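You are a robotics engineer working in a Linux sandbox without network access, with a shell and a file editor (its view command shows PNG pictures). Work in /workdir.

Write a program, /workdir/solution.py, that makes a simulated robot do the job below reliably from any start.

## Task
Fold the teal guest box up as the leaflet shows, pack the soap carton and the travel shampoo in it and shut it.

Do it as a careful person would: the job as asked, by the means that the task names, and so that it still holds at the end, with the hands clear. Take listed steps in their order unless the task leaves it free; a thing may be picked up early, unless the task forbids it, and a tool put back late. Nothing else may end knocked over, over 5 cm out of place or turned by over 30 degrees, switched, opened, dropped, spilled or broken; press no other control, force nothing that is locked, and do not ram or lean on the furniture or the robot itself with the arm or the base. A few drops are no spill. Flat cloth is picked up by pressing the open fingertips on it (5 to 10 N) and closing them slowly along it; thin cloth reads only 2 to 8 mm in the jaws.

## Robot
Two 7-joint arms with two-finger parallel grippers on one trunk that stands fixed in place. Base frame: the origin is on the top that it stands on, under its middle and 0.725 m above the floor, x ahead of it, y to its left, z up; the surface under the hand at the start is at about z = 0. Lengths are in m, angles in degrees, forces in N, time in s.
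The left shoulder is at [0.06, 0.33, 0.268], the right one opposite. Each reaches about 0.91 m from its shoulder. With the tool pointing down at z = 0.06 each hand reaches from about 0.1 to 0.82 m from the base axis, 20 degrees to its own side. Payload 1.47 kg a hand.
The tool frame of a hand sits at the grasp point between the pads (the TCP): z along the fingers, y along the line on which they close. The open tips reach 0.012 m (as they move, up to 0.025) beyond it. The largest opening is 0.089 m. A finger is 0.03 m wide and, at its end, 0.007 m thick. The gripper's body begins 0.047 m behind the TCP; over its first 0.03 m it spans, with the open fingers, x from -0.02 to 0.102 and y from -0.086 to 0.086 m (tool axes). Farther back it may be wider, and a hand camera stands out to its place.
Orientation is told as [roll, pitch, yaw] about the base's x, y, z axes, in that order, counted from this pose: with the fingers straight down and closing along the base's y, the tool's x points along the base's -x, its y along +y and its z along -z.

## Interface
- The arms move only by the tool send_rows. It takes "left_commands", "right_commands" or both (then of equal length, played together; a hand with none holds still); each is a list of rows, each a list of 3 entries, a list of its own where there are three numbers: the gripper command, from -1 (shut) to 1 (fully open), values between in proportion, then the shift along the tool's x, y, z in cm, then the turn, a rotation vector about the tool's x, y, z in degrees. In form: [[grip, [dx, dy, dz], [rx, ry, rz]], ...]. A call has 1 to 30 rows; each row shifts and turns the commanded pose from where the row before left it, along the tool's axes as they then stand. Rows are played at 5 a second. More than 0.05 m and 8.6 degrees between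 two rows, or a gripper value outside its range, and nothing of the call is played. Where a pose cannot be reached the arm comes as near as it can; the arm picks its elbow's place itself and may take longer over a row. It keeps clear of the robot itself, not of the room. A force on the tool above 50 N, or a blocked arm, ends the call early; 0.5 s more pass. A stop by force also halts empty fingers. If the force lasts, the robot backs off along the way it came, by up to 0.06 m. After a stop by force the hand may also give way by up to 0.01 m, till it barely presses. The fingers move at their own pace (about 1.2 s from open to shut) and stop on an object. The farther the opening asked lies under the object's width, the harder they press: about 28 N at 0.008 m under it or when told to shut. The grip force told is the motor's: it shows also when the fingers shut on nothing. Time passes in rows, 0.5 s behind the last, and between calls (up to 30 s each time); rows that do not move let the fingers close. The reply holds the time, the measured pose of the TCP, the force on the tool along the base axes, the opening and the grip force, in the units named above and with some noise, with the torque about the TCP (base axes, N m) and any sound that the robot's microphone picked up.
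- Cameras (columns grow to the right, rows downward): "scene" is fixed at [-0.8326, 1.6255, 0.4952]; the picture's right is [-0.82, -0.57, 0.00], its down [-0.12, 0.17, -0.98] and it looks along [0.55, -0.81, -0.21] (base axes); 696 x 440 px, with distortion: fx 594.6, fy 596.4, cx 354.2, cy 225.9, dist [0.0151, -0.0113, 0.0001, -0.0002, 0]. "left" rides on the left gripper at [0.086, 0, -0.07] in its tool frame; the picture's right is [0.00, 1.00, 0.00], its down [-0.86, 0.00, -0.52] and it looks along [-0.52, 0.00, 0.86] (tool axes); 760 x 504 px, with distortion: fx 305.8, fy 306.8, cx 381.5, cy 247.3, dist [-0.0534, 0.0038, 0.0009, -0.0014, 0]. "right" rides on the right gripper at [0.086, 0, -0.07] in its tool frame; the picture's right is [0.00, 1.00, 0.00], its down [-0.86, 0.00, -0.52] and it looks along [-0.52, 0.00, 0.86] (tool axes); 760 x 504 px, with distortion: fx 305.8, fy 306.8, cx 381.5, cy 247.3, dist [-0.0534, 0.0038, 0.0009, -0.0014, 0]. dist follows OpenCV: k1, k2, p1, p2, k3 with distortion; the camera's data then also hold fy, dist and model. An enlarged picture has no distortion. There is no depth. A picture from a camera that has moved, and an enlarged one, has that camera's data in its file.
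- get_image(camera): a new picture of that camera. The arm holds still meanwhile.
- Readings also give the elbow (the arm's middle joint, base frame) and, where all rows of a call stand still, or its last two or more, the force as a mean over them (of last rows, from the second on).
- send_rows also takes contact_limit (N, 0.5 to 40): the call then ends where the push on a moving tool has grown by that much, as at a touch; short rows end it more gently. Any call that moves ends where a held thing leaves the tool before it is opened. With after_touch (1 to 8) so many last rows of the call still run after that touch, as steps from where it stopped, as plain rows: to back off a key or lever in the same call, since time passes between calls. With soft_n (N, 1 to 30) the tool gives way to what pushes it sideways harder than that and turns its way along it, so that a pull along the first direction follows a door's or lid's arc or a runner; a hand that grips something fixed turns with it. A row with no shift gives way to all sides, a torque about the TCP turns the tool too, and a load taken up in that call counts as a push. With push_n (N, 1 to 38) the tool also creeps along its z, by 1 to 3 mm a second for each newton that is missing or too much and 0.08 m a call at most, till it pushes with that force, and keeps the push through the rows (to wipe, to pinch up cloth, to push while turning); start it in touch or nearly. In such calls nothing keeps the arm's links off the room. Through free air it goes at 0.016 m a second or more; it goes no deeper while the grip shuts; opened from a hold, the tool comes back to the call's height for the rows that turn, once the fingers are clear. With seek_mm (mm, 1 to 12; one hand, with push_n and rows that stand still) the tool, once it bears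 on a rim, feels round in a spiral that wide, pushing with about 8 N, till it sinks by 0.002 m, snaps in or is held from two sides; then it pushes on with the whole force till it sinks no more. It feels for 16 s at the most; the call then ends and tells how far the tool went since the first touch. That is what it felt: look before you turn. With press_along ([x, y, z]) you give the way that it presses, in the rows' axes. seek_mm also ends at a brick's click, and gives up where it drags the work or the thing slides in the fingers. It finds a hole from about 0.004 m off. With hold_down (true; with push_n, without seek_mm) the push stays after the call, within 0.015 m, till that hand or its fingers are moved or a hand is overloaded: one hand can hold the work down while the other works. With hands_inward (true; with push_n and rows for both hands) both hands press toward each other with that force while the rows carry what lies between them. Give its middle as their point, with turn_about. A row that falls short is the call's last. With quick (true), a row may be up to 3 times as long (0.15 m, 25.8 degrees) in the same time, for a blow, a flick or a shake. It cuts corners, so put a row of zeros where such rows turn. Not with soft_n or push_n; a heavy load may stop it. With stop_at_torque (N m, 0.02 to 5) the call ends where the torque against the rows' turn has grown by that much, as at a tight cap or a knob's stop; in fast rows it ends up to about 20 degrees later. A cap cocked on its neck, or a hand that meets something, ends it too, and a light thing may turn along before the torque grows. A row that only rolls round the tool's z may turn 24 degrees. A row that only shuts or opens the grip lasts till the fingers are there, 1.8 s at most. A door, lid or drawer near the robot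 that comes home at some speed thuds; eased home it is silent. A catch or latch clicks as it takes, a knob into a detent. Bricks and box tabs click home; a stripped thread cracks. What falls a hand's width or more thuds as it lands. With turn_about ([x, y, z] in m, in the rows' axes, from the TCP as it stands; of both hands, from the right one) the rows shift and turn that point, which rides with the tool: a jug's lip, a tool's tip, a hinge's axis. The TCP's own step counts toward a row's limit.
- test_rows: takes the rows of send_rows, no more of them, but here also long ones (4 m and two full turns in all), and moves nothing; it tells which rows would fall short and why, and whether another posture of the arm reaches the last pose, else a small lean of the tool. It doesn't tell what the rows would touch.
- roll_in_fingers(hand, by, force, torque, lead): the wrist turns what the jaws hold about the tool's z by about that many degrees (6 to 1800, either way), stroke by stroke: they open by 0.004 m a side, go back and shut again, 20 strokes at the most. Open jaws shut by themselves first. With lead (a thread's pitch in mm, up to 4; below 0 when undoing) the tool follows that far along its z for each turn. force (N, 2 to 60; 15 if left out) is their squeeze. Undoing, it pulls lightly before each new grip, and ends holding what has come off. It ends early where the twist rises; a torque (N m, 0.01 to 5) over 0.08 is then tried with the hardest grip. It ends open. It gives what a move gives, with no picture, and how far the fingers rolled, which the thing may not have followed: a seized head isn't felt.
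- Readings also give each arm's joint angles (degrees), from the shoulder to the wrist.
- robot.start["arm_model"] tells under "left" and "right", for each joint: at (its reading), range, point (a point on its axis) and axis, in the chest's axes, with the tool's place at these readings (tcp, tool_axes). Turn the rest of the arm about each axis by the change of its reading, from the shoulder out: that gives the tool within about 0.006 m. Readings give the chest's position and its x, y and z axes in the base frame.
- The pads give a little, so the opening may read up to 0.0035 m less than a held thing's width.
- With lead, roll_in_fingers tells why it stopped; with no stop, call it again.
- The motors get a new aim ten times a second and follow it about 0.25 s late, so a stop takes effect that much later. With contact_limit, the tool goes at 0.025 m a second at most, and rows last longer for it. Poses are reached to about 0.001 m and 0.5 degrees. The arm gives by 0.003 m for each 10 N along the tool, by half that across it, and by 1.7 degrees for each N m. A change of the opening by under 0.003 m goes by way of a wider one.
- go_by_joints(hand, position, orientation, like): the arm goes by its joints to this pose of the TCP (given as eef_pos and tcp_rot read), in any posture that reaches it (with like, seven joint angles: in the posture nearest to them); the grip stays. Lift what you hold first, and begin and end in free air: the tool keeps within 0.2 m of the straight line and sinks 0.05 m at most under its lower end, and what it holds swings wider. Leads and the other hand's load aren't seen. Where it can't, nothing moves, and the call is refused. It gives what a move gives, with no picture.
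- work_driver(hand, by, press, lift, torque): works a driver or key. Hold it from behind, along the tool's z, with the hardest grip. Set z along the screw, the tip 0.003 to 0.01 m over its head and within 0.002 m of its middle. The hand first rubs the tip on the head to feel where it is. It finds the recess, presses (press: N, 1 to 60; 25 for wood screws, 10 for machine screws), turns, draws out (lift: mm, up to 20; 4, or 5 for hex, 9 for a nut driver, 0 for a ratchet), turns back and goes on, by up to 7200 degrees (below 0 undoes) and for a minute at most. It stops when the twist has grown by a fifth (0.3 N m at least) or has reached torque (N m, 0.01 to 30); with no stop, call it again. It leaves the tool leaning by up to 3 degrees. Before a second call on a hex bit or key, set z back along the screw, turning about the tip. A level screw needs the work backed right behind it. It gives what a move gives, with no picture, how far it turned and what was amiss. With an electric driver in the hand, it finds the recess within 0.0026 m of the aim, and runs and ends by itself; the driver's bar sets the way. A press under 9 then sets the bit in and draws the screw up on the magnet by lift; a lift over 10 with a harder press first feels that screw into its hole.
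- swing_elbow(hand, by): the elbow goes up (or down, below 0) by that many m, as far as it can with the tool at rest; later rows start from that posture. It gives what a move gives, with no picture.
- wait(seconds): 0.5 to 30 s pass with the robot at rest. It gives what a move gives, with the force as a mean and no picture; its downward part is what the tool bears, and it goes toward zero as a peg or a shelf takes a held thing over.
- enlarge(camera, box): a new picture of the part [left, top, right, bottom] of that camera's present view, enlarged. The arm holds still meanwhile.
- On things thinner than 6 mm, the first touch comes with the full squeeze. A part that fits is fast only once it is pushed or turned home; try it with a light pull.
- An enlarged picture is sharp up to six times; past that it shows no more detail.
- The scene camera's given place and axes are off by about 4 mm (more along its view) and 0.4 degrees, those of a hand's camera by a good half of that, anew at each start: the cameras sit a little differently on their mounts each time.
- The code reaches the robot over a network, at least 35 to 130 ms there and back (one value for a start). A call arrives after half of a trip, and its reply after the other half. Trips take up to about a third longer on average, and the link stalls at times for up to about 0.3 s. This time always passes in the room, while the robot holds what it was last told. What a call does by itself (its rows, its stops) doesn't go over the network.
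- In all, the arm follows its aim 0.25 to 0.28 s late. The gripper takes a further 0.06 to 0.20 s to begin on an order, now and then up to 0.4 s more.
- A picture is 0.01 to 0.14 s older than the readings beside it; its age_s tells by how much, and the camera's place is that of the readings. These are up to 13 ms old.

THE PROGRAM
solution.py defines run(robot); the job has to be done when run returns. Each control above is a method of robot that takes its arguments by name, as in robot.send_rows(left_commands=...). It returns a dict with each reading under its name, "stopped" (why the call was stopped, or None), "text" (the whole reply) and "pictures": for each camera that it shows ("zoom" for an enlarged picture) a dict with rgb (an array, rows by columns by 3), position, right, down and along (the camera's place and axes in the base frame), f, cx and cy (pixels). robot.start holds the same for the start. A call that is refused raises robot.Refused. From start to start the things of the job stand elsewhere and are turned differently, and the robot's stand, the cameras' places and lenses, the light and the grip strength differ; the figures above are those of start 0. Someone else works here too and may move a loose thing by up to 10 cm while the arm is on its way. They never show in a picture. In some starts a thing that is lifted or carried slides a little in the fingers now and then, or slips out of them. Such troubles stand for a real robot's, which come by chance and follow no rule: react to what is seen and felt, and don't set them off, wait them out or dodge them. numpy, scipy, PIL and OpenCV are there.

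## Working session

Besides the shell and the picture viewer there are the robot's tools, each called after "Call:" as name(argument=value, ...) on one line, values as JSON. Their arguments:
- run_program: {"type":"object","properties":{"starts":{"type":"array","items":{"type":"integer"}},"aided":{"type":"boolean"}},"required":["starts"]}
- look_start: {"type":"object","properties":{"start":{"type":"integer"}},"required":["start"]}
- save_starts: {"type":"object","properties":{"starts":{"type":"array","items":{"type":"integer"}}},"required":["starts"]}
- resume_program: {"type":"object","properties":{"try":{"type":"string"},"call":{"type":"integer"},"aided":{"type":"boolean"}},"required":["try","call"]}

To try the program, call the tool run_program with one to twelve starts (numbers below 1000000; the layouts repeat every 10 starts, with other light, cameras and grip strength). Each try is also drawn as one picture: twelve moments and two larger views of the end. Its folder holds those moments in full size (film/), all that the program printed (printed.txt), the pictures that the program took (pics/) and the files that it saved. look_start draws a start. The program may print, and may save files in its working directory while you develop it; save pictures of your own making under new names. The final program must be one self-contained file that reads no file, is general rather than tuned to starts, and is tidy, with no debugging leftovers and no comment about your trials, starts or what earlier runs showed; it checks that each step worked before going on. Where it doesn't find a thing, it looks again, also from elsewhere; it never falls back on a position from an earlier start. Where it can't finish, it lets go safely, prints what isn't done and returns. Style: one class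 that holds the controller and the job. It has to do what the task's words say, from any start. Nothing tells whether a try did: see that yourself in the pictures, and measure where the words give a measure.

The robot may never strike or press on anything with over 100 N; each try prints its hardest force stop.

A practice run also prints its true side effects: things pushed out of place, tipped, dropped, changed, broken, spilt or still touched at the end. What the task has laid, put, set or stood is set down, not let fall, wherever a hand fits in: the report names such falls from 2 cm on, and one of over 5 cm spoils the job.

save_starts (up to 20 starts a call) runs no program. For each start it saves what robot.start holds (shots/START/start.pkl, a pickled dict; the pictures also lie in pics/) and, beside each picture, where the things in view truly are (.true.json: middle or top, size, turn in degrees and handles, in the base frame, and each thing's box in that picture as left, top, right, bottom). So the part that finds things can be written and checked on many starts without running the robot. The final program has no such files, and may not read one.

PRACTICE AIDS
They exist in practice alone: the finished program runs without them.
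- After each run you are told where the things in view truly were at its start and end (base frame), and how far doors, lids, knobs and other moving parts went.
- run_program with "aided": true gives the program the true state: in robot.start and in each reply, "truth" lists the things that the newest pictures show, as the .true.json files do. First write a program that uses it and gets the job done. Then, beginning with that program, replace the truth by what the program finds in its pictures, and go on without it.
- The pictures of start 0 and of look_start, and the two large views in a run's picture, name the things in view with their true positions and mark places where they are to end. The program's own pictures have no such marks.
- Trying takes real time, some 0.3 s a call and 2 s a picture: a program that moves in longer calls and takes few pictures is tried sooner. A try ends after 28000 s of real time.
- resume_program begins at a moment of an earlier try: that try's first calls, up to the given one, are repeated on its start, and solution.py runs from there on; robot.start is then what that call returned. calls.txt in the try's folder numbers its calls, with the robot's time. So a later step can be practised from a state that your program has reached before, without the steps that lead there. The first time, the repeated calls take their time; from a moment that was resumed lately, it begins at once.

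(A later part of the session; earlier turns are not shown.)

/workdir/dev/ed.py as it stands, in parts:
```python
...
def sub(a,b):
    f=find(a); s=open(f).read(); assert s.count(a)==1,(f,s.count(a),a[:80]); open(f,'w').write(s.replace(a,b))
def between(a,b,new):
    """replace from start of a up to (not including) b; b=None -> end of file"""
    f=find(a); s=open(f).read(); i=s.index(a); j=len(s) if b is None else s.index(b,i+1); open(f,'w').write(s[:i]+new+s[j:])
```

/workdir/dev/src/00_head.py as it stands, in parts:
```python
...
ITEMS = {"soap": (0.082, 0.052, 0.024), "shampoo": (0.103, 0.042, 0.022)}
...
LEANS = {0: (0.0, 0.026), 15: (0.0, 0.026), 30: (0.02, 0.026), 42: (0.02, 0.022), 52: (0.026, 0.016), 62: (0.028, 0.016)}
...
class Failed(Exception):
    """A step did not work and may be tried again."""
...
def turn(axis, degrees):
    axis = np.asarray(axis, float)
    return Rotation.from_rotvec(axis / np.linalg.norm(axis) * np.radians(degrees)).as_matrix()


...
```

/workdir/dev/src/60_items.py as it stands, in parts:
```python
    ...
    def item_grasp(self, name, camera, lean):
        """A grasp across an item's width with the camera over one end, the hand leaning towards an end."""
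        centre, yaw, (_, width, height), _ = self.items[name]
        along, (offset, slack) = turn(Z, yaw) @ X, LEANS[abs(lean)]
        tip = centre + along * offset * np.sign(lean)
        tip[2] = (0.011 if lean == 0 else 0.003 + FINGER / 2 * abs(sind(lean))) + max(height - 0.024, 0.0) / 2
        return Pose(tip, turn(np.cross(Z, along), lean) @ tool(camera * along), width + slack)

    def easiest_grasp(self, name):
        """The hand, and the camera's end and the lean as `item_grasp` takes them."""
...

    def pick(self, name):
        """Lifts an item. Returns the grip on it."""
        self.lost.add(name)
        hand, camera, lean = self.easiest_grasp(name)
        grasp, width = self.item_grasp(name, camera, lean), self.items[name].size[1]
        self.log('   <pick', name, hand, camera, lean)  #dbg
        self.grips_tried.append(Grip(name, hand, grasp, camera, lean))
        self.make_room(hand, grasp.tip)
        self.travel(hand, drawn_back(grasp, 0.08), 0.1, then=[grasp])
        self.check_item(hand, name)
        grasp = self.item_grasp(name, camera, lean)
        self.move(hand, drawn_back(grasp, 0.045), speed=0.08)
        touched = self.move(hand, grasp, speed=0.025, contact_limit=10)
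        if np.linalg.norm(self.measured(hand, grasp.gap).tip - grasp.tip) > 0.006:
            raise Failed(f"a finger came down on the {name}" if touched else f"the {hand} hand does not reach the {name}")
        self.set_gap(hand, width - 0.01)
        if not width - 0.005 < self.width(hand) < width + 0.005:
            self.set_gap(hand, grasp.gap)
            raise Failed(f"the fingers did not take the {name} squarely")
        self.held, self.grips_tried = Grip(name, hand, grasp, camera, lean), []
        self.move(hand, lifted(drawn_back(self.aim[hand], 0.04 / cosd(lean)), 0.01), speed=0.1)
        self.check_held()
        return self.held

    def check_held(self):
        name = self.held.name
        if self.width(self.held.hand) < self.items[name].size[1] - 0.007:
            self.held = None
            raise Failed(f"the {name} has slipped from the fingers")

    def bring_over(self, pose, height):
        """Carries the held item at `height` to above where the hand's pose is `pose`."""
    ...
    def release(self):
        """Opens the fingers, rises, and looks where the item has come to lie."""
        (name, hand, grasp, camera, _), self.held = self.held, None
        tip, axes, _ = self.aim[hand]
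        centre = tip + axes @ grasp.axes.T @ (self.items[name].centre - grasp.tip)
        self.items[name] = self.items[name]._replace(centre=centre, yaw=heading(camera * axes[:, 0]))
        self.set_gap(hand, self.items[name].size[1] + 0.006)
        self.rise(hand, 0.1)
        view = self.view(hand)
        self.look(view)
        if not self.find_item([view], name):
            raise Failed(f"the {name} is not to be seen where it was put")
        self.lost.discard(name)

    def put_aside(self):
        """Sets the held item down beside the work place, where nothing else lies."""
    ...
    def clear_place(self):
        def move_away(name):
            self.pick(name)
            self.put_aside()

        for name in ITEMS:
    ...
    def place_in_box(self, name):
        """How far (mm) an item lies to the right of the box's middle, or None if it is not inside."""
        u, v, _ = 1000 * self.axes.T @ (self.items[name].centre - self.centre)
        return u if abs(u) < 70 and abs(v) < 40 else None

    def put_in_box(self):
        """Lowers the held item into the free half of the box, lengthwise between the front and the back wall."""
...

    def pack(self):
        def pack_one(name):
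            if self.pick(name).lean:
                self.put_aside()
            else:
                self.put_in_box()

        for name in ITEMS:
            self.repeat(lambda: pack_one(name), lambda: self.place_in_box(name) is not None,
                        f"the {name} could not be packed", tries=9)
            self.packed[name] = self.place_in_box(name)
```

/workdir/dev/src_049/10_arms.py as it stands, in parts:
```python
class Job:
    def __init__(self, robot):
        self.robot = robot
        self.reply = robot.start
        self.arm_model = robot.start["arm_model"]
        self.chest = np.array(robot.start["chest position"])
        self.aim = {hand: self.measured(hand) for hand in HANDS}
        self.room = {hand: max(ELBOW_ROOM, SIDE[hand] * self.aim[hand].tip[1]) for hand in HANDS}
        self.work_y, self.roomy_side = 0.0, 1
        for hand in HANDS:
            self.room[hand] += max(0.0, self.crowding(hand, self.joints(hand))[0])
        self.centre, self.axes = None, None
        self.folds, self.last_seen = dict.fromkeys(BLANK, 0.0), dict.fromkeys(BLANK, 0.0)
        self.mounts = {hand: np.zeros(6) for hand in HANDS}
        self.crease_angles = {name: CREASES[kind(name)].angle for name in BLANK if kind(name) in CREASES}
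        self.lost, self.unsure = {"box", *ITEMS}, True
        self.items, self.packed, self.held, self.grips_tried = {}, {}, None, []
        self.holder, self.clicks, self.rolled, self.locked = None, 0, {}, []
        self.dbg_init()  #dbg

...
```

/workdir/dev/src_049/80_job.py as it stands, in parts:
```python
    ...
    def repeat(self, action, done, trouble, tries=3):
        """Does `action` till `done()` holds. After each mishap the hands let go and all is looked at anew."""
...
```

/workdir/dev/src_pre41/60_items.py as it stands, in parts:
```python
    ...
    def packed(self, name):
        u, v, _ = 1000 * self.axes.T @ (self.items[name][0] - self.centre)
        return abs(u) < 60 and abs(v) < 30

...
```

```bash
cd /workdir; cat dev/src/25_see.py
```

```text
    # ------------------------------------------------------------------ reading pictures

    def view(self, hand):
        shot = self.listen(self.robot.get_image(camera=hand))["pictures"][hand]
        lens = np.array([[shot["f"], 0, shot["cx"]], [0, shot["fy"], shot["cy"]], [0, 0, 1]])
        rgb = cv2.undistort(shot["rgb"], lens, np.array(shot["dist"])).astype(np.float32)
        some = rgb[::8, ::8].reshape(-1, 3)
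        table = np.median(some[(some[:, 1] < 1.3 * some[:, 0]) & (some[:, 1] > 80)], axis=0)
        red, green, blue = cv2.split(cv2.GaussianBlur(rgb / table, (0, 0), 0.8))
        teal = (green - red) / (green + red + 0.05) * (blue < 1.45 * green + 0.02)
        yellow = (green - blue) / (green + blue + 0.1)
        shares = {"box": (teal - 0.08) / 0.14,
                  "soap": np.minimum(0.15 - abs(yellow - 0.195), 0.17 - 3 * teal) / 0.09,
                  "shampoo": np.minimum(-teal - 0.025, 0.02 - 2 * yellow) / 0.06}
        view = View(hand, np.array(shot["position"]), np.array([shot[axis] for axis in ("right", "down", "along")]),
                    lens, None, None, None, None)
        dark = cv2.morphologyEx(np.uint8((green < 0.36) & (teal < 0.12)), cv2.MORPH_OPEN, np.ones((9, 9)))
        hidden = (cv2.dilate(dark, np.ones((5, 5))) | self.robot_in(view, dark.shape)) > 0
        colours = {name: np.where(hidden & (share < 0.5), 0, np.clip(2 * share - 1, -1, 1)).astype(np.float32)
                   for name, share in shares.items()}
        for name in ITEMS:
            colours[name][shares["box"] > 0.5] = -0.2
            colours["box"][shares[name] > 0.5] = 0
        colours["box"] = cv2.resize(colours["box"], None, fx=0.25, fy=0.25, interpolation=cv2.INTER_AREA)
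        light = np.where(hidden, np.nan, cv2.GaussianBlur(np.log(rgb[..., 0] + rgb[..., 2] + 20), (0, 0), 1.0))
        tint = cv2.GaussianBlur(green - red, (0, 0), 0.8)
        strongest = cv2.dilate(tint * (teal > 0.15), np.ones((9, 9)))
        slopes = np.dstack([cv2.Sobel(tint, -1, *order, scale=1 / 8) / np.maximum(strongest, 0.04) * (strongest > 0.02)
                            for order in ((1, 0), (0, 1))])
        return view._replace(hidden=hidden & (teal < 0.15), slopes=slopes, colours=colours, light=light)

    def robot_in(self, view, shape):
        """A mask of where the robot's own pale parts stand in a view."""
        mask, other = np.zeros(shape, np.uint8), self.measured(OTHER[view.hand])
        mask[int(0.9 * shape[0]):] = 1
        parts = [(other.tip - other.axes[:, 2] * back, 0.05) for back in np.arange(0.11, 0.35, 0.03)]
        parts += [(other.tip + other.axes @ [x, 0, -0.11], 0.033) for x in (-0.04, 0.06, 0.09)]
        feet = [(self.shoulder(hand) * [1, 1, 0], 0.065) for hand in HANDS] + [(X * 0.005, 0.055)]
        parts += [(foot + Z * z, radius if z < 0.02 else 0.05) for foot, radius in feet for z in np.arange(0, 0.2, 0.03)]
        ring = np.array([(cosd(a), sind(a), 0) for a in range(0, 360, 30)])
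        for middle, radius in parts:
            outline = middle + radius * (ring if middle[2] < 0.02 else ring @ tool(Y + 0.01 * Z, middle - view.place).T)
            pixels, depths = self.project(view, outline)
            if depths.min() > 0.01:
                cv2.fillPoly(mask, [pixels.astype(np.int32)], 1)
        return mask

    def mounted(self, view):
        """The camera's place and axes, with what is known of how it sits on its mount."""
        mount = self.mounts[view.hand]
        return view.place + mount[:3] @ view.axes, cv2.Rodrigues(mount[3:])[0].T @ view.axes

    def project(self, view, points):
        """The pixels and the depths of points."""
        place, axes = self.mounted(view)
        seen = (points - place) @ (view.lens @ axes).T
        return seen[:, :2] / np.maximum(seen[:, 2:], 0.005), seen[:, 2]

    def rays(self, view, pixels):
        return np.c_[pixels, np.ones(len(pixels))] @ np.linalg.inv(view.lens).T @ self.mounted(view)[1]

    def agreement(self, views, name, parts):
        """How much of a thing's colour its parts cover, less what else they cover. Parts are (outline, coloured)."""
        total, breaks = 0.0, np.cumsum([len(outline) for outline, _ in parts])
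        for view in views:
            colour = view.colours[name]
            scale = colour.shape[1] / view.hidden.shape[1]
            pixels = (self.project(view, np.vstack([outline for outline, _ in parts]))[0] + 0.5) * scale - 0.5
            left, top = np.clip(pixels.min(axis=0), 0, colour.shape[::-1]).astype(int)
            right, bottom = np.clip(pixels.max(axis=0) + 2, 0, colour.shape[::-1]).astype(int)
            if right <= left or bottom <= top:
                continue
            mask, corners = np.zeros((bottom - top, right - left), np.uint8), np.int32(16 * (pixels - [left, top]))
            shapes = [(corners[end - len(outline):end], outline, coloured) for end, (outline, coloured) in zip(breaks, parts)]
            if name != "box":
                shapes.sort(key=lambda shape: -np.linalg.norm(shape[1].mean(axis=0) - view.place))
            for shape, _, coloured in shapes:
                cv2.fillPoly(mask, [shape if name == "box" else cv2.convexHull(shape)], coloured, shift=4)
            total += float(np.sum(mask * colour[top:bottom, left:right]))
        return total

    @staticmethod
    def climb(merit, starts, steps, keep=1):
        """The best place near the `keep` best of the starts, and its merit."""
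        found = []
        for start in sorted(starts, key=merit)[-keep:]:
            options = {"initial_simplex": np.vstack([start, start + np.diag(steps)]), "maxfev": 70}
            found.append(minimize(lambda place: -merit(place), start, method="Nelder-Mead", options=options))
        best = min(found, key=lambda result: result.fun)
        return best.x, -best.fun

    # ------------------------------------------------------------------ finding the box

    def panel_frames(self, folds):
        """Each panel's turn and shift (mm) in the box's own axes."""
        placed = self.placements(folds)
        return (np.array([placed[name][part] for name in NAMES]) for part in (0, 1))

    def traced(self, folds):
        """The points of all panels' outlines, in metres along the box's own axes."""
        frames, origins = self.panel_frames(folds)
        points = (np.einsum("nij,nj->ni", frames[EDGES.panel], EDGES.point) + origins[EDGES.panel]) / 1000
        return [points[EDGES.outline == number] for number in range(len(NAMES))]

    def cover(self, views, outlines, place):
        """The agreement of the box with the views when it stands at `place`: x, y and yaw."""
        frame, centre = turn(Z, place[2]), np.r_[place[:2], 0.0]
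        return self.agreement(views, "box", [(outline @ frame.T + centre, 1) for outline in outlines])

    def place(self):
        return np.r_[self.centre[:2], heading(self.axes[:, 0])]

    def search_box(self, views, starts, keep):
        """Takes the best place near the starts, if it is clearly better than the expected one."""
        outlines = self.traced(self.folds)
        place, merit = self.climb(lambda place: self.cover(views, outlines, place), starts, [0.012, 0.012, 5], keep)
        if self.centre is None or merit > self.cover(views, outlines, self.place()) + 100:
            self.set_frame(place, place[2])

    def search_folds(self, views):
        """Takes the state, on the way from the folds last seen to the expected ones, that the views show."""
        shares, before = np.linspace(-0.1, 1.2, 27), self.last_seen
        states = [{name: before[name] + share * (self.folds[name] - before[name]) for name in NAMES} for share in shares]
        merits = [self.cover(views, self.traced(folds), self.place()) for folds in states]
        self.folds = states[np.argmax(merits - 60 * np.sqrt(abs(shares - 1)))]

    def scan_folds(self, views, likely):
        """Tries each fold over its whole range, both with the next panel turning along and with it keeping its slope."""
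        for name in (name for name in NAMES if self.doubt(name) > 0.1):
            angles = np.r_[self.folds[name], likely[name], np.arange(-64 if name == "lid" else -8, 121, 8)]
            following = [other for other in NAMES if BLANK[other].parent == name and BLANK[other].out @ BLANK[name].out > 0]
            options = [{**self.folds, name: angle, **{other: self.folds[other] + self.folds[name] - angle for other in kept}}
                       for kept in [[]] + [following] * bool(following) for angle in angles]
            self.folds = max(options, key=lambda folds: self.cover(views, self.traced(folds), self.place())
                             - 5 * np.sqrt(abs(folds[name] - likely[name])))

    def first_hits(self, eye, rays, frames, origins):
        """The depth at which each ray meets the box, and the panel that it meets."""
        depths, panels = np.full(len(rays), np.inf), np.full(len(rays), -1)
        for number, (frame, origin) in enumerate(zip(frames, origins)):
            start, along = 1000 * (eye - origin) @ frame, 1000 * rays @ frame
            depth = (CARD / 2 - start[2]) / (along[:, 2] + 1e-9)
            hit = (depth > 0) & (depth < depths) & (panel_at(start + depth[:, None] * along) == number)
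            depths[hit], panels[hit] = depth[hit], number
        return depths, panels

    def visible_edges(self, view, frames, origins):
        """Where teal should end in a view: points, their panels, the ways across, and which are on the outline.

        It ends at the outline of a face and, where a brown cut edge lies before more card, at that edge's far side.
        """
        eye, own = self.mounted(view)[0], frames[EDGES.panel]
        outs, faces = np.einsum("nij,nj->ni", own, EDGES.out), own[:, :, 2]
        points = np.einsum("nij,nj->ni", own, EDGES.point) / 1000 + origins[EDGES.panel]
        points += outs * np.select([EDGES.cut, points[:, 2] < 0.003], [0.0, -0.0008], 0.0005)[:, None]
        sight = (eye - points) / np.linalg.norm(eye - points, axis=1)[:, None]
        facing, cut_shows = np.sum(faces * sight, axis=1), EDGES.cut & (np.sum(outs * sight, axis=1) > 0.4)
        faces = faces * np.sign(facing)[:, None] * CARD / 2000
        pixels, depths = self.project(view, points)
        across = (self.project(view, points + np.cross(faces, outs))[0] - pixels)[:, ::-1] * [1, -1]
        outward = np.where(cut_shows[:, None], -faces, 0.001 * outs)
        across *= np.sign(np.sum(across * (self.project(view, points + outward)[0] - pixels), axis=1))[:, None]
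        across /= np.linalg.norm(across, axis=1)[:, None] + 1e-9
        near, far = (self.project(view, points + side * faces)[0] for side in (1, -1))
        before, inside = self.first_hits(eye, self.rays(view, near - 3 * across), frames, origins)
        behind, beyond = (self.first_hits(eye, self.rays(view, far + out * across), frames, origins)[0] for out in (3, 10))
        outermost = np.isinf(behind) & np.isinf(beyond)
        on_card = cut_shows & np.isfinite(behind) & (behind > depths + 0.004) & (before > depths - 0.004)
        at_face = (inside == EDGES.panel) & (abs(facing) > 0.15) & (np.isinf(behind) | on_card)
        apart = pixels[at_face, None] - pixels[cut_shows]
        at_face[at_face] = ~np.any((abs(np.sum(apart * across[cut_shows], axis=2)) < 3 + 0.6 / depths[cut_shows])
                                   & (np.linalg.norm(apart, axis=2) < 4 + 1.3 / depths[cut_shows])
                                   & (depths[at_face, None] > depths[cut_shows] + 0.008), axis=1)
        return (np.r_[(points + faces)[at_face], (points - faces)[on_card]], np.r_[EDGES.panel[at_face], EDGES.panel[on_card]],
                np.r_[across[at_face], -across[on_card]], np.r_[outermost[at_face], outermost[on_card]])

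    @staticmethod
    def end_of_teal(view, pixels, across, reach):
        """How far from each pixel, along `across` and within `reach`, the teal falls off; NaN if it does not."""
        steps = np.arange(-reach - 1, reach + 2)
        lines = np.float32(pixels[:, None] + steps[:, None] * across[:, None])
        slopes = cv2.remap(view.slopes, lines, None, cv2.INTER_LINEAR)
        covered = cv2.remap(np.uint8(view.hidden), np.float32(lines + 3 * across[:, None]), None, cv2.INTER_NEAREST)
        falls = -np.einsum("nsi,ni->ns", slopes, across)
        aslant = abs(np.einsum("nsi,ni->ns", slopes, across[:, ::-1] * [1, -1]))
        before, peak, after = falls[:, :-2], falls[:, 1:-1], falls[:, 2:]
        merit = (peak - aslant[:, 1:-1]) * ((peak >= before) & (peak > after) & (covered[:, 1:-1] == 0))
        best = np.arange(len(pixels)), np.argmax(merit * (1 - 0.5 * abs(steps[1:-1]) / reach), axis=1)
        offsets = steps[1:-1][best[1]] + ((after - before) / (4 * peak - 2 * before - 2 * after + 1e-9))[best]
        return np.where(merit[best] > 0.08, offsets, np.nan)

    def match_edges(self, view, reach):
        """For points on the box's edges: how many pixels off the view has them, and how they move with the box's
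        place, its folds and the camera's mount. Also their depths, and which of them lie on the box's outline."""
        frames, origins = self.panel_frames(self.folds)
        frames, origins = self.axes @ frames, self.centre + origins @ self.axes.T / 1000
        points, panels, across, outermost = self.visible_edges(view, frames, origins)
        pixels, depths = self.project(view, points)
        used = np.flatnonzero((depths > 0.03) & np.all((pixels > 4) & (pixels + 5 < view.hidden.shape[::-1]), axis=1))
        used = used[~view.hidden[tuple(np.int32(pixels + 3 * across)[used].T[::-1])]]
        points, panels, across, outermost, pixels, depths = (
            values[used] for values in (points, panels, across, outermost, pixels, depths))
        offsets = self.end_of_teal(view, pixels, across, reach) if len(used) else np.zeros(0)
        eye, axes = self.mounted(view)
        lens_axes = view.lens @ axes
        pull = (across @ lens_axes[:2] - np.outer(np.sum(across * pixels, axis=1), lens_axes[2])) / depths[:, None]
        pivots = np.einsum("nij,nj->ni", frames, [panel.crease for panel in BLANK.values()]) / 1000 + origins
        hinges = np.einsum("nij,nj->ni", frames, np.cross([panel.out for panel in BLANK.values()], Z))
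        by_fold = np.einsum("nki,ni->nk", np.cross(hinges, points[:, None] - pivots), pull) * HANGS_ON[panels]
        changes = np.c_[pull[:, :2], np.radians(np.cross(points - self.centre, pull)[:, 2]), np.radians(by_fold),
                        -pull @ axes.T, -np.cross(points - eye, pull) @ axes.T]
        return offsets, changes, depths, outermost

    def follow_box(self, views):
        """Fits the box near its expected state. Returns how many points of its outline are found, and of how many."""
        expected, changed = self.folds, self.folds != self.last_seen
        for _ in range(1 + changed):
            self.search_box(views, [self.place()], 1)
            if changed:
                self.folds = expected
                self.search_folds(views)
        return self.fit_nearby(views)

    def fit_nearby(self, views):
        mounts, found = self.mounts, self.fit_box(views, [0.003, 0.003, 1.5] + [self.doubt(name) for name in NAMES], 0.2)
        self.mounts = mounts
        return found

    def find_box(self, views):
        """Looks for the box everywhere and in every state. The flat blank also shows how the cameras sit."""
        everywhere = [np.array([x, y, yaw]) for x in (0.1, 0.2, 0.3) for y in np.arange(-0.3, 0.31, 0.075)
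                      for yaw in range(-180, 180, 20)]
        expected, options = (self.centre, self.axes, self.folds, self.mounts), []
        if self.centre is None:
            self.search_box(views, everywhere, 6)
            found, looked_for = self.fit_box(views, [0.02, 0.02, 10] + [0.001] * len(NAMES), 1.0)
            options.append((found / max(looked_for, 100), self.centre, self.axes, self.folds, self.mounts))
        else:
            for starts in ([self.place()], everywhere):
                for folds in (expected[2], self.last_seen):
                    self.centre, self.axes, self.folds, self.mounts = *expected[:2], folds, expected[3]
                    self.search_box(views, starts, 4)
                    for _ in range(2):
                        self.scan_folds(views, folds)
                        self.search_box(views, [self.place()], 1)
                    found, looked_for = self.fit_box(views, [0.005, 0.005, 3] + [2 * self.doubt(name) for name in NAMES], 0.2)
                    options.append((found / max(looked_for, 100), self.centre, self.axes, self.folds, expected[3]))
                if max(option[0] for option in options) > 0.8:
                    break
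        share, *best = max(options, key=lambda option: option[0])
        self.log('   <find_box', [round(option[0], 2) for option in options])  #dbg
        self.centre, self.axes, self.folds, self.mounts = best if share > GOOD_FIT else expected
        if share > GOOD_FIT:
            self.last_seen = dict(self.folds)
        return share > GOOD_FIT

    def doubt(self, name):
        """How far a fold may be from its expected angle."""
        if name == "floor" or kind(name) in SIDE_WALL and name[1] in self.locked:
            return 0.01
        return 1.0 if self.lies_flat(name) else 1.5 if self.locked and name in ("front", "back") else 4.0

    def fit_box(self, views, doubt, mount_doubt):
        """Moves the box's place and folds, within their `doubt`, onto the edges in the views.

        Returns how many points of its outline are found there, and how many are in view.
        """
        def state():
            return np.r_[self.place(), [self.folds[name] for name in NAMES], self.mounts["left"], self.mounts["right"]]

        expected, spread = state(), np.r_[doubt, mount_doubt * np.tile(MOUNT_DOUBT, 2)]
        for reach in (14, 14, 9, 6, 4, 4):
            off = expected - state()
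            off[2] = wrap(off[2])
            matrix, vector, found = np.diag(spread ** -2.0), off * spread ** -2.0, []
            for view in views:
                offsets, changes, depths, outermost = self.match_edges(view, reach)
                mount = np.zeros((len(offsets), 12))
                mount[:, 6 * HANDS.index(view.hand):][:, :6] = changes[:, -6:]
                changes, noise = np.c_[changes[:, :-6], mount], 0.5 + 0.12 / depths
                weights = np.nan_to_num(0.25 / (noise ** 2 + (offsets * 3 / reach) ** 2))
                matrix += (changes.T * weights) @ changes
                vector += changes.T @ (weights * np.nan_to_num(offsets))
                found += list((abs(offsets) < 2.5 * noise)[outermost])
            new = state() + spread * np.linalg.solve(matrix * np.outer(spread, spread), vector * spread)
            self.set_frame(new, new[2])
            self.folds = dict(zip(NAMES, new[3:-12].tolist()))
            self.mounts = dict(zip(HANDS, new[-12:].reshape(2, 6)))
        return sum(found), len(found)

    # ------------------------------------------------------------------ finding soap and shampoo

    def colour_spots(self, views, name):
        """The places on the table over which the views show patches of an item's colour, largest first."""
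        spots = []
        for view in views:
            mask = cv2.morphologyEx(np.uint8(view.colours[name] > 0.3), cv2.MORPH_OPEN, np.ones((3, 3)))
            _, _, stats, middles = cv2.connectedComponentsWithStats(mask)
            for area, ray in zip(stats[1:, cv2.CC_STAT_AREA], self.rays(view, middles[1:])):
                spot = view.place + ray * (0.015 - view.place[2]) / min(ray[2], -1e-6)
                if area > 12 and -0.08 < spot[0] < 0.5 and abs(spot[1]) < 0.9:
                    spots.append((area, spot[:2]))
        return [spot for _, spot in sorted(spots, key=lambda spot: -spot[0])]

    def paleness(self, views, size, frame, centre):
        """How clearly (-1 to 1) the top of the shampoo's body is paler than what lies round it."""
        edge = [(x, side / 2, 0, side) for x in np.linspace(-0.45, 0.29, 8) for side in (-1, 1)]
        edge = np.array(edge + [(-0.485, y, -1, 0) for y in (-0.3, -0.1, 0.1, 0.3)])
        points = np.c_[edge[:, :2], np.full(len(edge), 0.5)] * size @ frame.T + centre
        outward = 0.003 * edge[:, 2:] @ frame[:, :2].T
        pixels = [np.float32([self.project(view, points + side * outward)[0] for side in (-1, 1)]) for view in views]
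        inside, outside = np.hstack([cv2.remap(view.light, spots, None, cv2.INTER_LINEAR, borderValue=np.nan)
                                     for view, spots in zip(views, pixels)])
        steps = np.clip((inside - outside) / 0.15, -1, 1)
        return np.nansum(steps) / max(np.isfinite(steps).sum(), len(edge))

    def item_colour(self, views, name, size, label, frame, centre):
        parts = item_parts(name, size, label)
        return self.agreement(views, name, [(outline @ frame.T + centre, tint) for outline, tint in parts])

    def fit_item(self, views, name, size, label, starts):
        """The best place for an item near the starts: how well the views bear it out, and the item."""
        def cover(place, views=views):
            frame, centre = turn(Z, place[2]), np.r_[place[:2], size[2] / 2]
            coloured = self.item_colour(views, name, size, label, frame, centre)
            if name == "soap" or coloured <= 0:
                return coloured
            return coloured * (1 + self.paleness(views, size, frame, centre))

        place = self.climb(cover, starts, [0.008, 0.008, 8], 4)[0]
        if name == "shampoo":       # its cap alone does not tell which way it lies
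            cap = place[:2] + 0.415 * size[0] * np.array([cosd(place[2]), sind(place[2])])
            round_cap = [np.r_[cap - 0.415 * size[0] * np.array([cosd(yaw), sind(yaw)]), yaw] for yaw in range(0, 360, 4)]
            place = self.climb(cover, [place, max(round_cap, key=cover)], [0.003, 0.003, 3], 2)[0]
        place, merit = self.climb(cover, [place], [0.003, 0.003, 3])
        most = cover(place, [view._replace(colours={name: abs(view.colours[name])}) for view in views])
        self.log(f'   <item {name} {place.round(3)} {size[1]} {label} merit {merit:.0f} of {most:.0f}')  #dbg
        return merit * (merit > 0.4 * most), Item(np.r_[place[:2], size[2] / 2], place[2], size, label)

    def find_item(self, views, name, share=1.0):
        """Notes where an item lies, on any face. False if the views do not show enough of it."""
        known, spots = self.items.get(name), self.colour_spots(views, name)[:5]
        if not spots:
            return False
        length, width, height = known.size if known else ITEMS[name]
        starts = [np.r_[spot - offset * length * np.array([cosd(yaw), sind(yaw)]), yaw] for spot in spots
                  for offset in ((0.42, -0.4) if name == "shampoo" else (0.1,)) for yaw in range(0, 360, 12)]
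        guesses = [(1.0, (length, width, height), starts), (0.78, (length, height, width), starts)]
        if known:
            guesses.append((1.25, known.size, [np.r_[known.centre[:2], known.yaw]]))
        found = [(trust, *self.fit_item(views, name, size, label, starts))
                 for trust, size, starts in guesses for label in ((1, -1) if name == "shampoo" else (1,))]
        _, merit, item = max(found, key=lambda option: option[0] * option[1])
        if merit > share * ENOUGH_OF[name]:
            self.items[name] = item
        return merit > share * ENOUGH_OF[name]

    def slid_in_fingers(self, view, name, cap):
        """How far (m) a held item's middle lies from the fingertips along the hand's x; its cap is on the side `cap`."""
        hand, (_, _, size, label) = self.measured(view.hand), self.items[name]

        def cover(slide):
            frame = hand.axes @ turn(Y, slide[2]) @ np.diag([cap, -cap, -1])
            return self.item_colour([view], name, size, label, frame, hand.tip + hand.axes @ [slide[0], 0, slide[1]])

        starts = [np.array([along, 0.0, pitch]) for along in np.arange(-0.024, 0.025, 0.006) for pitch in (-15, 0, 15)]
        slide = self.climb(lambda slide: cover(slide) * (1 - abs(slide) @ [0, 5, 0.002]), starts, [0.003, 0.003, 4], 2)[0]
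        self.log(f'   <slid {name} {slide.round(4)} {cover(slide):.0f}')  #dbg
        return slide[0]
```

```bash
cd /workdir; cat dev/src/90_dbg.py dev/build.py; cat dev/src/20_card.py; grep -h MISHAP runs/04[6-9]_*/log.txt | sed 's/.*MISHAP//' | sort | uniq -c | sort -rn
```

```text
    # ---- dev only
    def dbg_init(self):
        import time, pickle
        np.set_printoptions(precision=4, suppress=True, linewidth=200)
        self.t0 = time.time(); self.shots = []; self.truth = {}; self.verbose = True
        self.scene = self.robot.start.get('pictures', {}).get('scene'); self.press = ''; self.fresh = set()
        job = self
        class Count:
            def __init__(s, r): s.r = r; s.start = r.start; s.Refused = r.Refused; s.n = 0
            def __getattr__(s, k):
                f = getattr(s.r, k)
                def g(**kw):
                    s.n += 1; r = f(**kw); job.note(r)
                    if k == 'get_image' and not FAKE: job.save_look(r, kw['camera'])
                    return r
                return g
        self.robot = Count(self.robot); self.note(self.robot.start)
    def note(self, r):
        for t in r.get('truth', []): self.truth[t['name'].replace('teal guest box ', '')] = t
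        if 'clock' not in r: return
        for l in r.get('text', '').split('\n'):
            if l.startswith('hardest press') and l != self.press: self.press = l; print('!!!!', l)
    def dbg_row(self, paths, options):
        import time, sys
        f = sys._getframe(1); names = []
        while f and len(names) < 3:
            if f.f_code.co_name not in ('play', 'move', '<lambda>', 'run'): names.append(f.f_code.co_name)
            f = f.f_back
            if f and f.f_code.co_name == 'run': break
        for h in paths:
            m = self.measured(h, self.aim[h].gap); e = 1000 * (m.tip - self.aim[h].tip)
            ea = np.degrees(np.linalg.norm(Rotation.from_matrix(m.axes.T @ self.aim[h].axes).as_rotvec()))
            loc = '' if self.centre is None else np.round(1000 * self.axes.T @ (m.tip - self.centre), 1)
            c = self.crowding(h, self.joints(h))
            o = OTHER[h]; fo = self.force(o); fo = f" O={fo.round().astype(int)}" if len(paths) == 1 and np.linalg.norm(fo) > 2.5 else ''
            self.log(f"[{self.robot.n} {self.reply['clock']:.0f}s] {'<'.join(names)} {h[0]} p={m.tip.round(3)} b={loc} e={e.round(1)}/{ea:.0f} F={self.reply[h+'_ft_force']} w={1000*self.width(h):.1f}" + fo
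                  + (f" CROWD{c.argmax()}={c.max():.3f}" if c.max() > 0.004 and c.argmax() < 9 else '') + f" j={self.joints(h).round().astype(int)}" , (self.reply['stopped'] or '').replace('the force on the tool changed by as much as was asked', 'touch').split(';')[0].split('(the read')[0][11:90],
                  *[l for l in self.reply['text'].split('\n') if any(w in l for w in ('sound', 'short', 'heard', 'click'))])
    def log(self, *a):
        t = ' '.join(str(x) for x in a)
        with open('log.txt', 'a') as f: f.write(t + '\n')
        if '<test' not in t and ('blocked' in t or 'short' in t or 'its limit' in t or 'click' in t): print(t[:50], t[-70:])
    def true_state(self):
        K = self.truth; t = K['teal guest box']
        names = {'front wall': 'front', 'back wall': 'back', 'lid': 'lid', 'tuck flap': 'tuck'}
        for w, s in (('left', -1), ('right', 1)):
            for a, b in (('front ear',) * 2, ('back ear',) * 2, ('outer wall', 'outer'), ('wall top', 'rim'), ('inner wall', 'inner'), ('lid wing', 'wing')): names[w + ' ' + a] = (b, s)
        return t, {k: K[n]['now'] for n, k in names.items() if n in self.fresh and n in K}
    def dbg_state(self, tag):
        nm = lambda k: k[:2].upper() if isinstance(k, str) else ''.join(w[0] for w in k[0].split()) + '+-'[k[1] < 0]
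        if self.centre is None: return self.log(f'   ({self.robot.n}) {tag} no box')
        if 'teal guest box' not in self.truth:
            return self.log(f'   ({self.robot.n}) {tag} at {self.place().round(3)}', ' '.join(f'{nm(k)}={v:.0f}' for k, v in self.folds.items() if abs(v) > 3), self.lost or '')
        t, F = self.true_state(); e = 1000 * self.axes.T @ (self.centre - t['centre'])
        its = [f"{k}:{(1000 * (v.centre - self.truth[n]['centre']))[:2].round().astype(int)}" for k, n in (('soap', 'soap carton'), ('shampoo', 'travel shampoo')) for v in [self.items.get(k)] if v and n in self.fresh and n in self.truth and tag == 'survey']
        self.log(f"   ({self.robot.n}) {tag} err {e[0]:.1f} {e[1]:.1f} {wrap(self.place()[2] - t['yaw']):.1f}", ' '.join(f'{nm(k)}{self.folds[k] - v:+.0f}' for k, v in F.items() if abs(self.folds[k] - v) > 4.5), *its, self.lost or '')
    def dbg_look(self, found, n, in_view):
        self.dbg_state(f"{'ok' if found >= max(18, GOOD_FIT * n) else 'REJ'} {found}/{n}({in_view})")
    def peek(self, tag, cam):
        if PEEK and tag in PEEK: self.listen(self.robot.get_image(camera=cam))
    def save_look(self, r, cam):
        import pickle, os, sys
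        f = sys._getframe(2); tag = f.f_locals['tag'] if f.f_code.co_name == 'peek' else ''
        while not tag or tag.endswith('<'):
            f = f.f_back; n = f.f_code.co_name
            if n in ('confirm', '<listcomp>'): continue
            tag += n + '<' * (n in ('check_box', 'check_item', 'overview'))
        c = dict(r['pictures'][cam]); rgb = c.pop('rgb'); self.fresh = {t['name'].replace('teal guest box ', '') for t in r.get('truth', [])}
        os.makedirs('looks', exist_ok=True)
        cv2.imwrite(f'looks/{self.robot.n:03d}.png', rgb[..., ::-1], [cv2.IMWRITE_PNG_COMPRESSION, 1])
        pickle.dump(dict(tag=tag, hand=cam, cam=c, truth=r.get('truth'), known=dict(self.truth), centre=self.centre, axes=self.axes, folds=dict(self.folds), last_seen=dict(self.last_seen), mounts=dict(self.mounts),
                         locked=list(self.locked), items={k: tuple(v) for k, v in self.items.items()}, poses={h: tuple(self.measured(h)) for h in HANDS}, joints={h: self.joints(h) for h in HANDS}), open(f'looks/{self.robot.n:03d}.pkl', 'wb'))
        self.angles(r, tag)
    def angles(self, r, tag=''):
        o = []
        for t in sorted(r.get('truth', []), key=lambda t: t['name']):
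            n = t['name'].split()
            if 'now' in t and abs(t['now']) > 1.5: o.append(''.join(w[0] for w in n[3:]).upper() + ('g' if n[-1] == 'wing' else '') + f"={t['now']:.0f}")
            if t['name'] == 'teal guest box': o.insert(0, f"box={t['centre']} yaw={t['yaw']} tilt={t['tilt']}")
        self.log(f'   <{self.robot.n}> {tag}:', ' '.join(o))
#!/usr/bin/env python3
"""build.py main.py : dev build;  build.py --final : final build"""
import sys,glob,os
os.chdir('/workdir')
final=sys.argv[1]=='--final'
out=''
for f in sorted(glob.glob('dev/src/[0-8]*.py')): out+=open(f).read()
if final:
    out=''.join(l for l in out.splitlines(True) if not l.rstrip().endswith('#dbg'))
    out=out.rstrip('\n')+'\n\n\ndef run(robot):\n    Job(robot).do()\n'
else:
    out+=open('dev/src/90_dbg.py').read()+'\nFAKE = False\n'+open(sys.argv[1]).read()
open('solution.py','w').write(out); compile(out,'solution.py','exec'); print(len(out.splitlines()),'lines')
    # ------------------------------------------------------------------ the box's shape

    def at(self, u, v, z=0.0):
        return self.centre + self.axes @ np.array([u, v, z]) / 1000

    def set_frame(self, centre, yaw):
        self.centre, self.axes = np.array([centre[0], centre[1], 0.0]), turn(Z, yaw)

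    def placements(self, folds):
        """For each panel, the turn and the shift that take it from the flat blank to its folded place."""
        placed = {None: (np.eye(3), np.zeros(3))}
        for name, panel in BLANK.items():
            frame, origin = placed[panel.parent]
            step = turn(np.cross(panel.out, Z), folds[name])
            placed[name] = frame @ step, origin + frame @ (panel.crease - step @ panel.crease)
        return placed

    def corners(self):
        """All corners of all panels, in metres from the box's middle along its own axes."""
        placed = self.placements(self.folds)
        return np.vstack([panel.outline @ placed[name][0].T + placed[name][1] for name, panel in BLANK.items()]) / 1000

    def swung(self, pose, name, degrees):
        """A pose carried along by a panel as it folds on by `degrees`."""
        frame, origin = self.placements(self.folds)[BLANK[name].parent]
        pivot = self.at(*(frame @ BLANK[name].crease + origin))
        step = turn(self.axes @ frame @ np.cross(BLANK[name].out, Z), degrees)
        return Pose(pivot + step @ (pose.tip - pivot), step @ pose.axes, pose.gap)

    def on_panel(self, name, point, axes=np.eye(3), folds=None):
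        """A pose given on the flat blank, where its panel takes it; `folds` overrides some angles."""
        frame, origin = self.placements({**self.folds, **(folds or {})})[name]
        return Pose(self.at(*(frame @ point + origin)), self.axes @ frame @ axes, 0.0)

    def lies_flat(self, name):
        return name is None or (self.folds[name] < 5 and self.lies_flat(BLANK[name].parent))

    def on_flat_card(self, points):
        """Whether each point lies well inside the big panels that are flat on the table."""
        u, v, _ = (1000 * (points - self.centre) @ self.axes).T
        nearest = -90 if self.lies_flat("front") else -35
        inside = (abs(u) < 65) & (v > nearest) & (v < 255)
        for side in (1, -1):
            if self.lies_flat(("inner", side)):
                inside |= (side * u > 0) & (side * u < 185) & (abs(v) < 35)
        return inside

    def flat_spots(self):
        spots = np.array([self.at(u, v, CARD) for u in range(-180, 181, 20) for v in range(-85, 251, 15)])
        return spots[self.on_flat_card(spots)]

      8  the right arm did not get where it was sent
      8  a finger came down on the shampoo
      7  the fingers did not take the soap squarely
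      4  the soap has slipped from the fingers
      4  the shampoo has slipped from the fingers
      4  the left arm finds no way
      3  the shampoo is not where it was
      3  the box does not look as it should
      2  the fingers did not take the shampoo squarely
      2  a finger came down on the soap
      1  the shampoo is not to be seen where it was
      1  the right arm finds no way
      1  the left arm did not get where it was sent
```

```bash
cd /workdir/dev; cat ed.py; python3 - <<'EOF'
from ed import *
sub('''        self.items, self.packed, self.held, self.grips_tried = {}, {}, None, []
''','''        self.items, self.packed, self.fallen = {}, {}, set()
        self.held, self.grips_tried = None, []
''')
sub('''        along, (offset, slack) = turn(Z, yaw) @ X, LEANS[abs(lean)]
''','''        along, (offset, slack) = turn(Z, yaw) @ X, LEANS[abs(lean)]
        if self.locked and self.place_in_box(name) is not None:
            slack = 0.01
''')
sub('''    def pick(self, name):
        """Lifts an item. Returns the grip on it."""
        self.lost.add(name)
        hand, camera, lean = self.easiest_grasp(name)
''','''    def grasp_in_box(self, name):
        """The same for an item inside the box, with the camera away from the lid. None if the fingers do not fit in."""
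        centre, yaw = self.items[name][:2]
        camera = 1 if turn(Z, yaw) @ X @ self.axes[:, 1] < 0 else -1
        tip, axes, gap = self.item_grasp(name, camera, 0)
        fingers = tip + np.array([(x, side * (gap / 2 + 0.016), 0) for x in (-0.016, 0.016) for side in (-1, 1)]) @ axes.T
        if np.all(abs(1000 * (fingers - self.centre) @ self.axes[:, :2]) < (85, 55)):
            return "left" if centre[1] > self.centre[1] else "right", camera, 0
        return None

    def pick(self, name, way):
        """Lifts an item in the given way. Returns the grip on it."""
        self.lost.add(name)
        hand, camera, lean = way
''')
sub('''            self.held = None
            raise Failed(f"the {name} has slipped from the fingers")
''','''            self.held = None
            self.fallen.add(name)
            raise Failed(f"the {name} has slipped from the fingers")
''')
sub('''        (name, hand, grasp, camera, _), self.held = self.held, None
''','''        (name, hand, grasp, camera, _), self.held = self.held, None
        self.fallen.discard(name)
''')
sub('''            self.pick(name)
            self.put_aside()
''','''            self.pick(name, self.easiest_grasp(name))
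            self.put_aside()
''')
sub('''        return u if abs(u) < 70 and abs(v) < 40 else None
''','''        return u if abs(u) < 80 and abs(v) < 50 else None
''')
between('''    def pack(self):
''', None, '''    def pack(self):
        """Packs both items. One that has fallen into the box is taken up again and laid down properly."""
        def pack_one(name):
            if self.place_in_box(name) is None:
                way = self.easiest_grasp(name)
            else:
                way = self.grasp_in_box(name)
                self.fallen.discard(name)
            if way and self.pick(name, way).lean:
                self.put_aside()
            elif way:
                self.put_in_box()

        for name in ITEMS:
            self.repeat(lambda: pack_one(name), lambda: self.place_in_box(name) is not None and name not in self.fallen,
                        f"the {name} could not be packed", tries=9)
            self.packed[name] = self.place_in_box(name)
''')
EOF
tail -50 src/60_items.py; cat fake.py | head -120
```

```text
import glob
def find(a):
    fs=[f for f in sorted(glob.glob('/workdir/dev/src/*.py')) if a in open(f).read()]
    assert len(fs)==1,(fs,a[:80]); return fs[0]
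def sub(a,b):
    f=find(a); s=open(f).read(); assert s.count(a)==1,(f,s.count(a),a[:80]); open(f,'w').write(s.replace(a,b))
def between(a,b,new):
    """replace from start of a up to (not including) b; b=None -> end of file"""
    f=find(a); s=open(f).read(); i=s.index(a); j=len(s) if b is None else s.index(b,i+1); open(f,'w').write(s[:i]+new+s[j:])
    def clear_place(self):
        def move_away(name):
            self.pick(name, self.easiest_grasp(name))
            self.put_aside()

        for name in ITEMS:
            self.repeat(lambda: move_away(name), lambda: self.out_of_the_way(name), f"the {name} could not be put aside", 7)

    def place_in_box(self, name):
        """How far (mm) an item lies to the right of the box's middle, or None if it is not inside."""
        u, v, _ = 1000 * self.axes.T @ (self.items[name].centre - self.centre)
        return u if abs(u) < 80 and abs(v) < 50 else None

    def put_in_box(self):
        """Lowers the held item into the free half of the box, lengthwise between the front and the back wall."""
        name, hand, grasp, camera, _ = self.held
        side = -np.sign(sum(self.packed.values())) or SIDE[hand]

        def over(height, slid=0.0):
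            place = self.at(side * (55 - 500 * self.items[name].size[1]), 1.5 + 1000 * slid, 1000 * height)
            return Pose(place, tool(-self.axes[:, 1]), self.aim[hand].gap)

        lowest = grasp.tip[2] + CARD / 1000
        self.bring_over(over(lowest), lowest + 0.077)
        view = self.view(hand)
        self.look(view)
        self.move(hand, over(lowest + 0.07, self.slid_in_fingers(view, name, camera)), speed=0.05)
        self.touch_down(hand, floor=lowest - 0.004, speed=0.025)
        self.check_held()
        if self.measured(hand).tip[2] > lowest + 0.03:
            raise Failed(f"the {name} met the box's rim")
        self.release()

    def pack(self):
        """Packs both items. One that has fallen into the box is taken up again and laid down properly."""
        def pack_one(name):
            if self.place_in_box(name) is None:
                way = self.easiest_grasp(name)
            else:
                way = self.grasp_in_box(name)
                self.fallen.discard(name)
            if way and self.pick(name, way).lean:
                self.put_aside()
            elif way:
                self.put_in_box()

        for name in ITEMS:
            self.repeat(lambda: pack_one(name), lambda: self.place_in_box(name) is not None and name not in self.fallen,
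                        f"the {name} could not be packed", tries=9)
            self.packed[name] = self.place_in_box(name)
"""Kinematic stand-in: runs solution.py on predictions only; reports crowding, hand clearance."""
import pickle,sys,types,os,json,glob,time,numpy as np
from scipy.spatial.transform import Rotation as Rot
def truth(start):
    seen={}
    for f in glob.glob(f'/workdir/shots/{start}/pics/*.true.json'):
        d=json.load(open(f))
        for t in d.get('things',d): seen[t['name']]=t
    seen.setdefault('travel shampoo',dict(centre=[0.084,-0.207,0.011],yaw=169.))
    return seen
# hand outline boxes in tool frame from the shut tip: (x0,x1,y,z0,z1)
def hand_points(pose,m):
    g=pose.gap/2; t=m.tcp_of(pose); P=[]
    for x0,x1,y,z0,z1 in ((-15,15,1000*g+12,-17,20),(-15,15,52+760*g,-52,-37),(-21,21,50,-90,-52),(-37,37,45,-150,-90),(75,110,25,-102,-62),(-58,-35,22,-122,-75),(-43,43,43,-290,-150)):
        for x in np.linspace(x0,x1,4):
            for yy in np.linspace(-y,y,6):
                for z in np.linspace(z0,z1,3 if z1-z0<70 else 7):
                    k=min(1,y/np.hypot(x,yy)) if z1<=-90 and x0==-x1 else 1; P.append((x*k,yy*k,z))
    return t+np.array(P)/1000@pose.axes.T
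class Fake:
    Refused=type('Refused',(Exception,),{})
    def __init__(s,start,m):
        s.start=pickle.load(open(f'/workdir/shots/{start}/start.pkl','rb')); s.m=m; s.t=0; s.k=None; s.notes={}
        s.k=m.Job(s); s.q={h:s.k.joints(h) for h in m.HANDS}; s.p={h:s.k.measured(h) for h in m.HANDS}; s.w={h:s.p[h].gap for h in m.HANDS}
    def where(s):
        f=sys._getframe(); n=[]
        while f:
            if f.f_code.co_filename=='solution.py' and f.f_code.co_name not in('play','move','g','run','once','repeat','<lambda>','<listcomp>','crease_till_it_stays','crease_once','step','by_joints','confirm'): n.append(f.f_code.co_name)
            f=f.f_back
        return '<'.join(n[:3])
    def note(s,k,v):
        k=(s.where(),k); s.notes[k]=max(s.notes.get(k,-9),v)
    def check(s,h):
        g=getattr(s,'job',None) and s.job.held
        if g and g.hand==h:
            it=s.job.items[g.name]; c=s.p[h].tip+s.p[h].axes@g.grasp.axes.T@(it.centre-g.grasp.tip)
            s.far[-1][1]=max(s.far[-1][1],c[0]); s.far[-1][2]=max(s.far[-1][2],c[2]); s.far[-1][3]=max(s.far[-1][3],(s.m.SIDE[h]*s.m.hand_outline(s.p[h])[:,1]).max()-s.job.room[h]); s.far[-1][0]=g.name+' '+h[0]+str(g.lean)
        elif getattr(s,'job',None) and not g and s.far[-1][0]: s.far.append(['',0,0,-1])
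        c=s.k.crowding(h,s.q[h])
        if c.max()>0.008: s.note(f'{h[0]} crowd{c.argmax()}',c.max())
        e=np.linalg.norm(s.k.chain(h,s.q[h])[0]-s.m.tcp_of(s.p[h]))
        if e>0.004: s.note(f'{h[0]} miss',e)
        if np.linalg.norm(s.p['left'].tip-s.p['right'].tip)<0.3:
            from scipy.spatial import cKDTree
            d=cKDTree(hand_points(s.p['left'],s.m)).query(hand_points(s.p['right'],s.m))[0].min()
            if d<0.016: s.note('hands -dist',-d)
    def reply(s,stopped=None):
        r=dict(s.start); r['stopped']=stopped; r['text']='heard: click, click' if s.where().startswith('press_rim<press_home') else ''; r['clock']=s.t
        for h in s.m.HANDS:
            r[h+'_eef_pos']=s.m.tcp_of(s.p[h]); r[h+'_tcp_rot']=Rot.from_matrix(s.p[h].axes@s.m.tool(-s.m.X).T).as_euler('xyz',degrees=True)
            w=s.p[h].gap; r[h+'_gripper_width']=0.002 if w<0.001 else w+0.008 if abs(w-0.042)<1e-6 or abs(w-0.032)<1e-6 else w
            r[h+'_joint angles']=s.q[h]; r[h+'_ft_force']=np.zeros(3)
        if s.where().startswith(('hold_down','press_on')):
            for h in s.m.HANDS: r[h+'_ft_force']=np.array([0,0,16.])
        if 'press_against' in s.where():
            f=sys._getframe()
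            while f.f_code.co_name!='press_against': f=f.f_back
            if f.f_locals['gone']>0.006: r[f.f_locals['hand']+'_ft_force']=-7*f.f_locals['direction']
        return r
    def send_rows(s,**kw):
        n=max(len(kw.get(h+'_commands',[])) for h in s.m.HANDS); assert 1<=n<=30
        for i in range(n):
            for h in s.m.HANDS:
                if h+'_commands' in kw:
                    g,d,r=kw[h+'_commands'][i]; assert np.linalg.norm(d)<=5 and np.linalg.norm(r)<=8.6,(d,r,s.where())
                    p=s.p[h]; tcp=s.m.tcp_of(p)+p.axes@np.array(d)/100; ax=p.axes@Rot.from_rotvec(r,degrees=True).as_matrix(); gap=(g+1)/2*s.m.OPEN
                    s.p[h]=s.m.Pose(tcp+ax[:,2]*s.m.finger_length(gap),ax,gap); s.q[h]=s.k.solve(h,s.q[h],s.p[h],3); s.check(h)
        s.t+=0.2*n+0.65; return s.reply()
    def swing_elbow(s,hand,by):
        s.q[hand]=s.k.best_posture(hand,[s.p[hand],s.m.lifted(s.p[hand],0.1)])[1]; s.t+=2; return s.reply()
    def test_rows(s,**kw): return {'text':'ok'}
    def go_by_joints(s,hand,position,orientation,like):
        ax=Rot.from_euler('xyz',orientation,degrees=True).as_matrix()@s.m.tool(-s.m.X); gap=s.p[hand].gap; z0=s.p[hand].tip[2]
        goal=s.m.Pose(np.array(position)+ax[:,2]*s.m.finger_length(gap),ax,gap); q1=s.k.solve(hand,np.array(like),goal,6); q0=s.q[hand]
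        for a in np.linspace(0,1,8)[1:]:
            s.q[hand]=q0+a*(q1-q0); t,f,_,_=s.k.chain(hand,s.q[hand]); s.p[hand]=s.m.Pose(t+f[:,2]*s.m.finger_length(gap),f,gap); s.check(hand)
            dip=min(z0,goal.tip[2])-s.p[hand].tip[2]
            if dip>0.012: s.note(hand[0]+' dip',dip)
        s.p[hand]=goal; s.t+=1+np.abs(q1-q0).max()/50; return s.reply()
def go(start):
    m=types.ModuleType('sol'); exec(compile(open('/workdir/solution.py').read(),'solution.py','exec'),m.__dict__); m.FAKE=True
    T=truth(start); J=m.Job; J.peek=lambda *a:None; J.view=lambda s,h:h; J.slid_in_fingers=lambda *a:0.0
    bad=[int(x) for x in os.environ.get('BAD','').split()]; count=[0]
    def look(s,v):
        count[0]+=1; s.log('   look',count[0],r.where())
        if count[0] in bad: return False
        s.last_seen=dict(s.folds); return True
    def find_box(s,v):
        if s.centre is None: s.set_frame(T['teal guest box']['centre'],T['teal guest box']['yaw'])
        return True
    def find_item(s,v,k,share=1):
        t=T[dict(soap='soap carton',shampoo='travel shampoo')[k]]
        if k not in s.items: s.items[k]=m.Item(np.array(t['centre']),t['yaw'],m.ITEMS[k],1)
        return True
    J.look,J.find_box,J.find_item=look,find_box,find_item; J.cover=lambda *a:0
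    os.makedirs(f'/tmp/fake{start}',exist_ok=True); os.chdir(f'/tmp/fake{start}'); open('log.txt','w')
    r=Fake(start,m); j=m.Job(r); r.k.room=j.room; r.job=j; r.far=[['',0,0,-1]]; j.note=lambda *a:None; j.truth={}; t0=time.process_time()
    out=[]; log=j.log
    def mylog(*a):
        if 'DONE' in str(a[0]): out.append(f'{r.t:.0f}')
        log(*a)
    j.log=mylog
    if os.environ.get('LID'):
        j.survey(); j.unsure=False; j.set_frame((0.29,j.work_y),90); j.folds.update({k:90. for k in j.folds if k!='floor'}); j.folds.update({'front':84.,'back':84.,'lid':-39.,'tuck':0.,('wing',1):0.,('wing',-1):0.}); j.prepare_lid(); j.close_box()
    else: j.do()
    print(f'== {start} t=',' '.join(out),'calls',j.robot.n,'looks',count[0],f'cpu {time.process_time()-t0:.0f}')
    print('  ',' '.join(l.strip() for l in open('log.txt') if '<carry' in l[:12] or '<pick' in l[:12]), 'drags',sum('touch_down<drag' in l for l in open('log.txt')))
    print('   over x/z/wall:',' | '.join(f'{a} {b:.3f} {c:.3f} {d:.3f}' for a,b,c,d in r.far if a))
    for (w,k),v in r.notes.items():
        if abs(v)>float(os.environ.get('TH',0.012)) or 'hands' in k: print('    ',w,k,f'{v:.3f}')
if __name__=='__main__':
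    for a in sys.argv[1:]: go(int(a))
```

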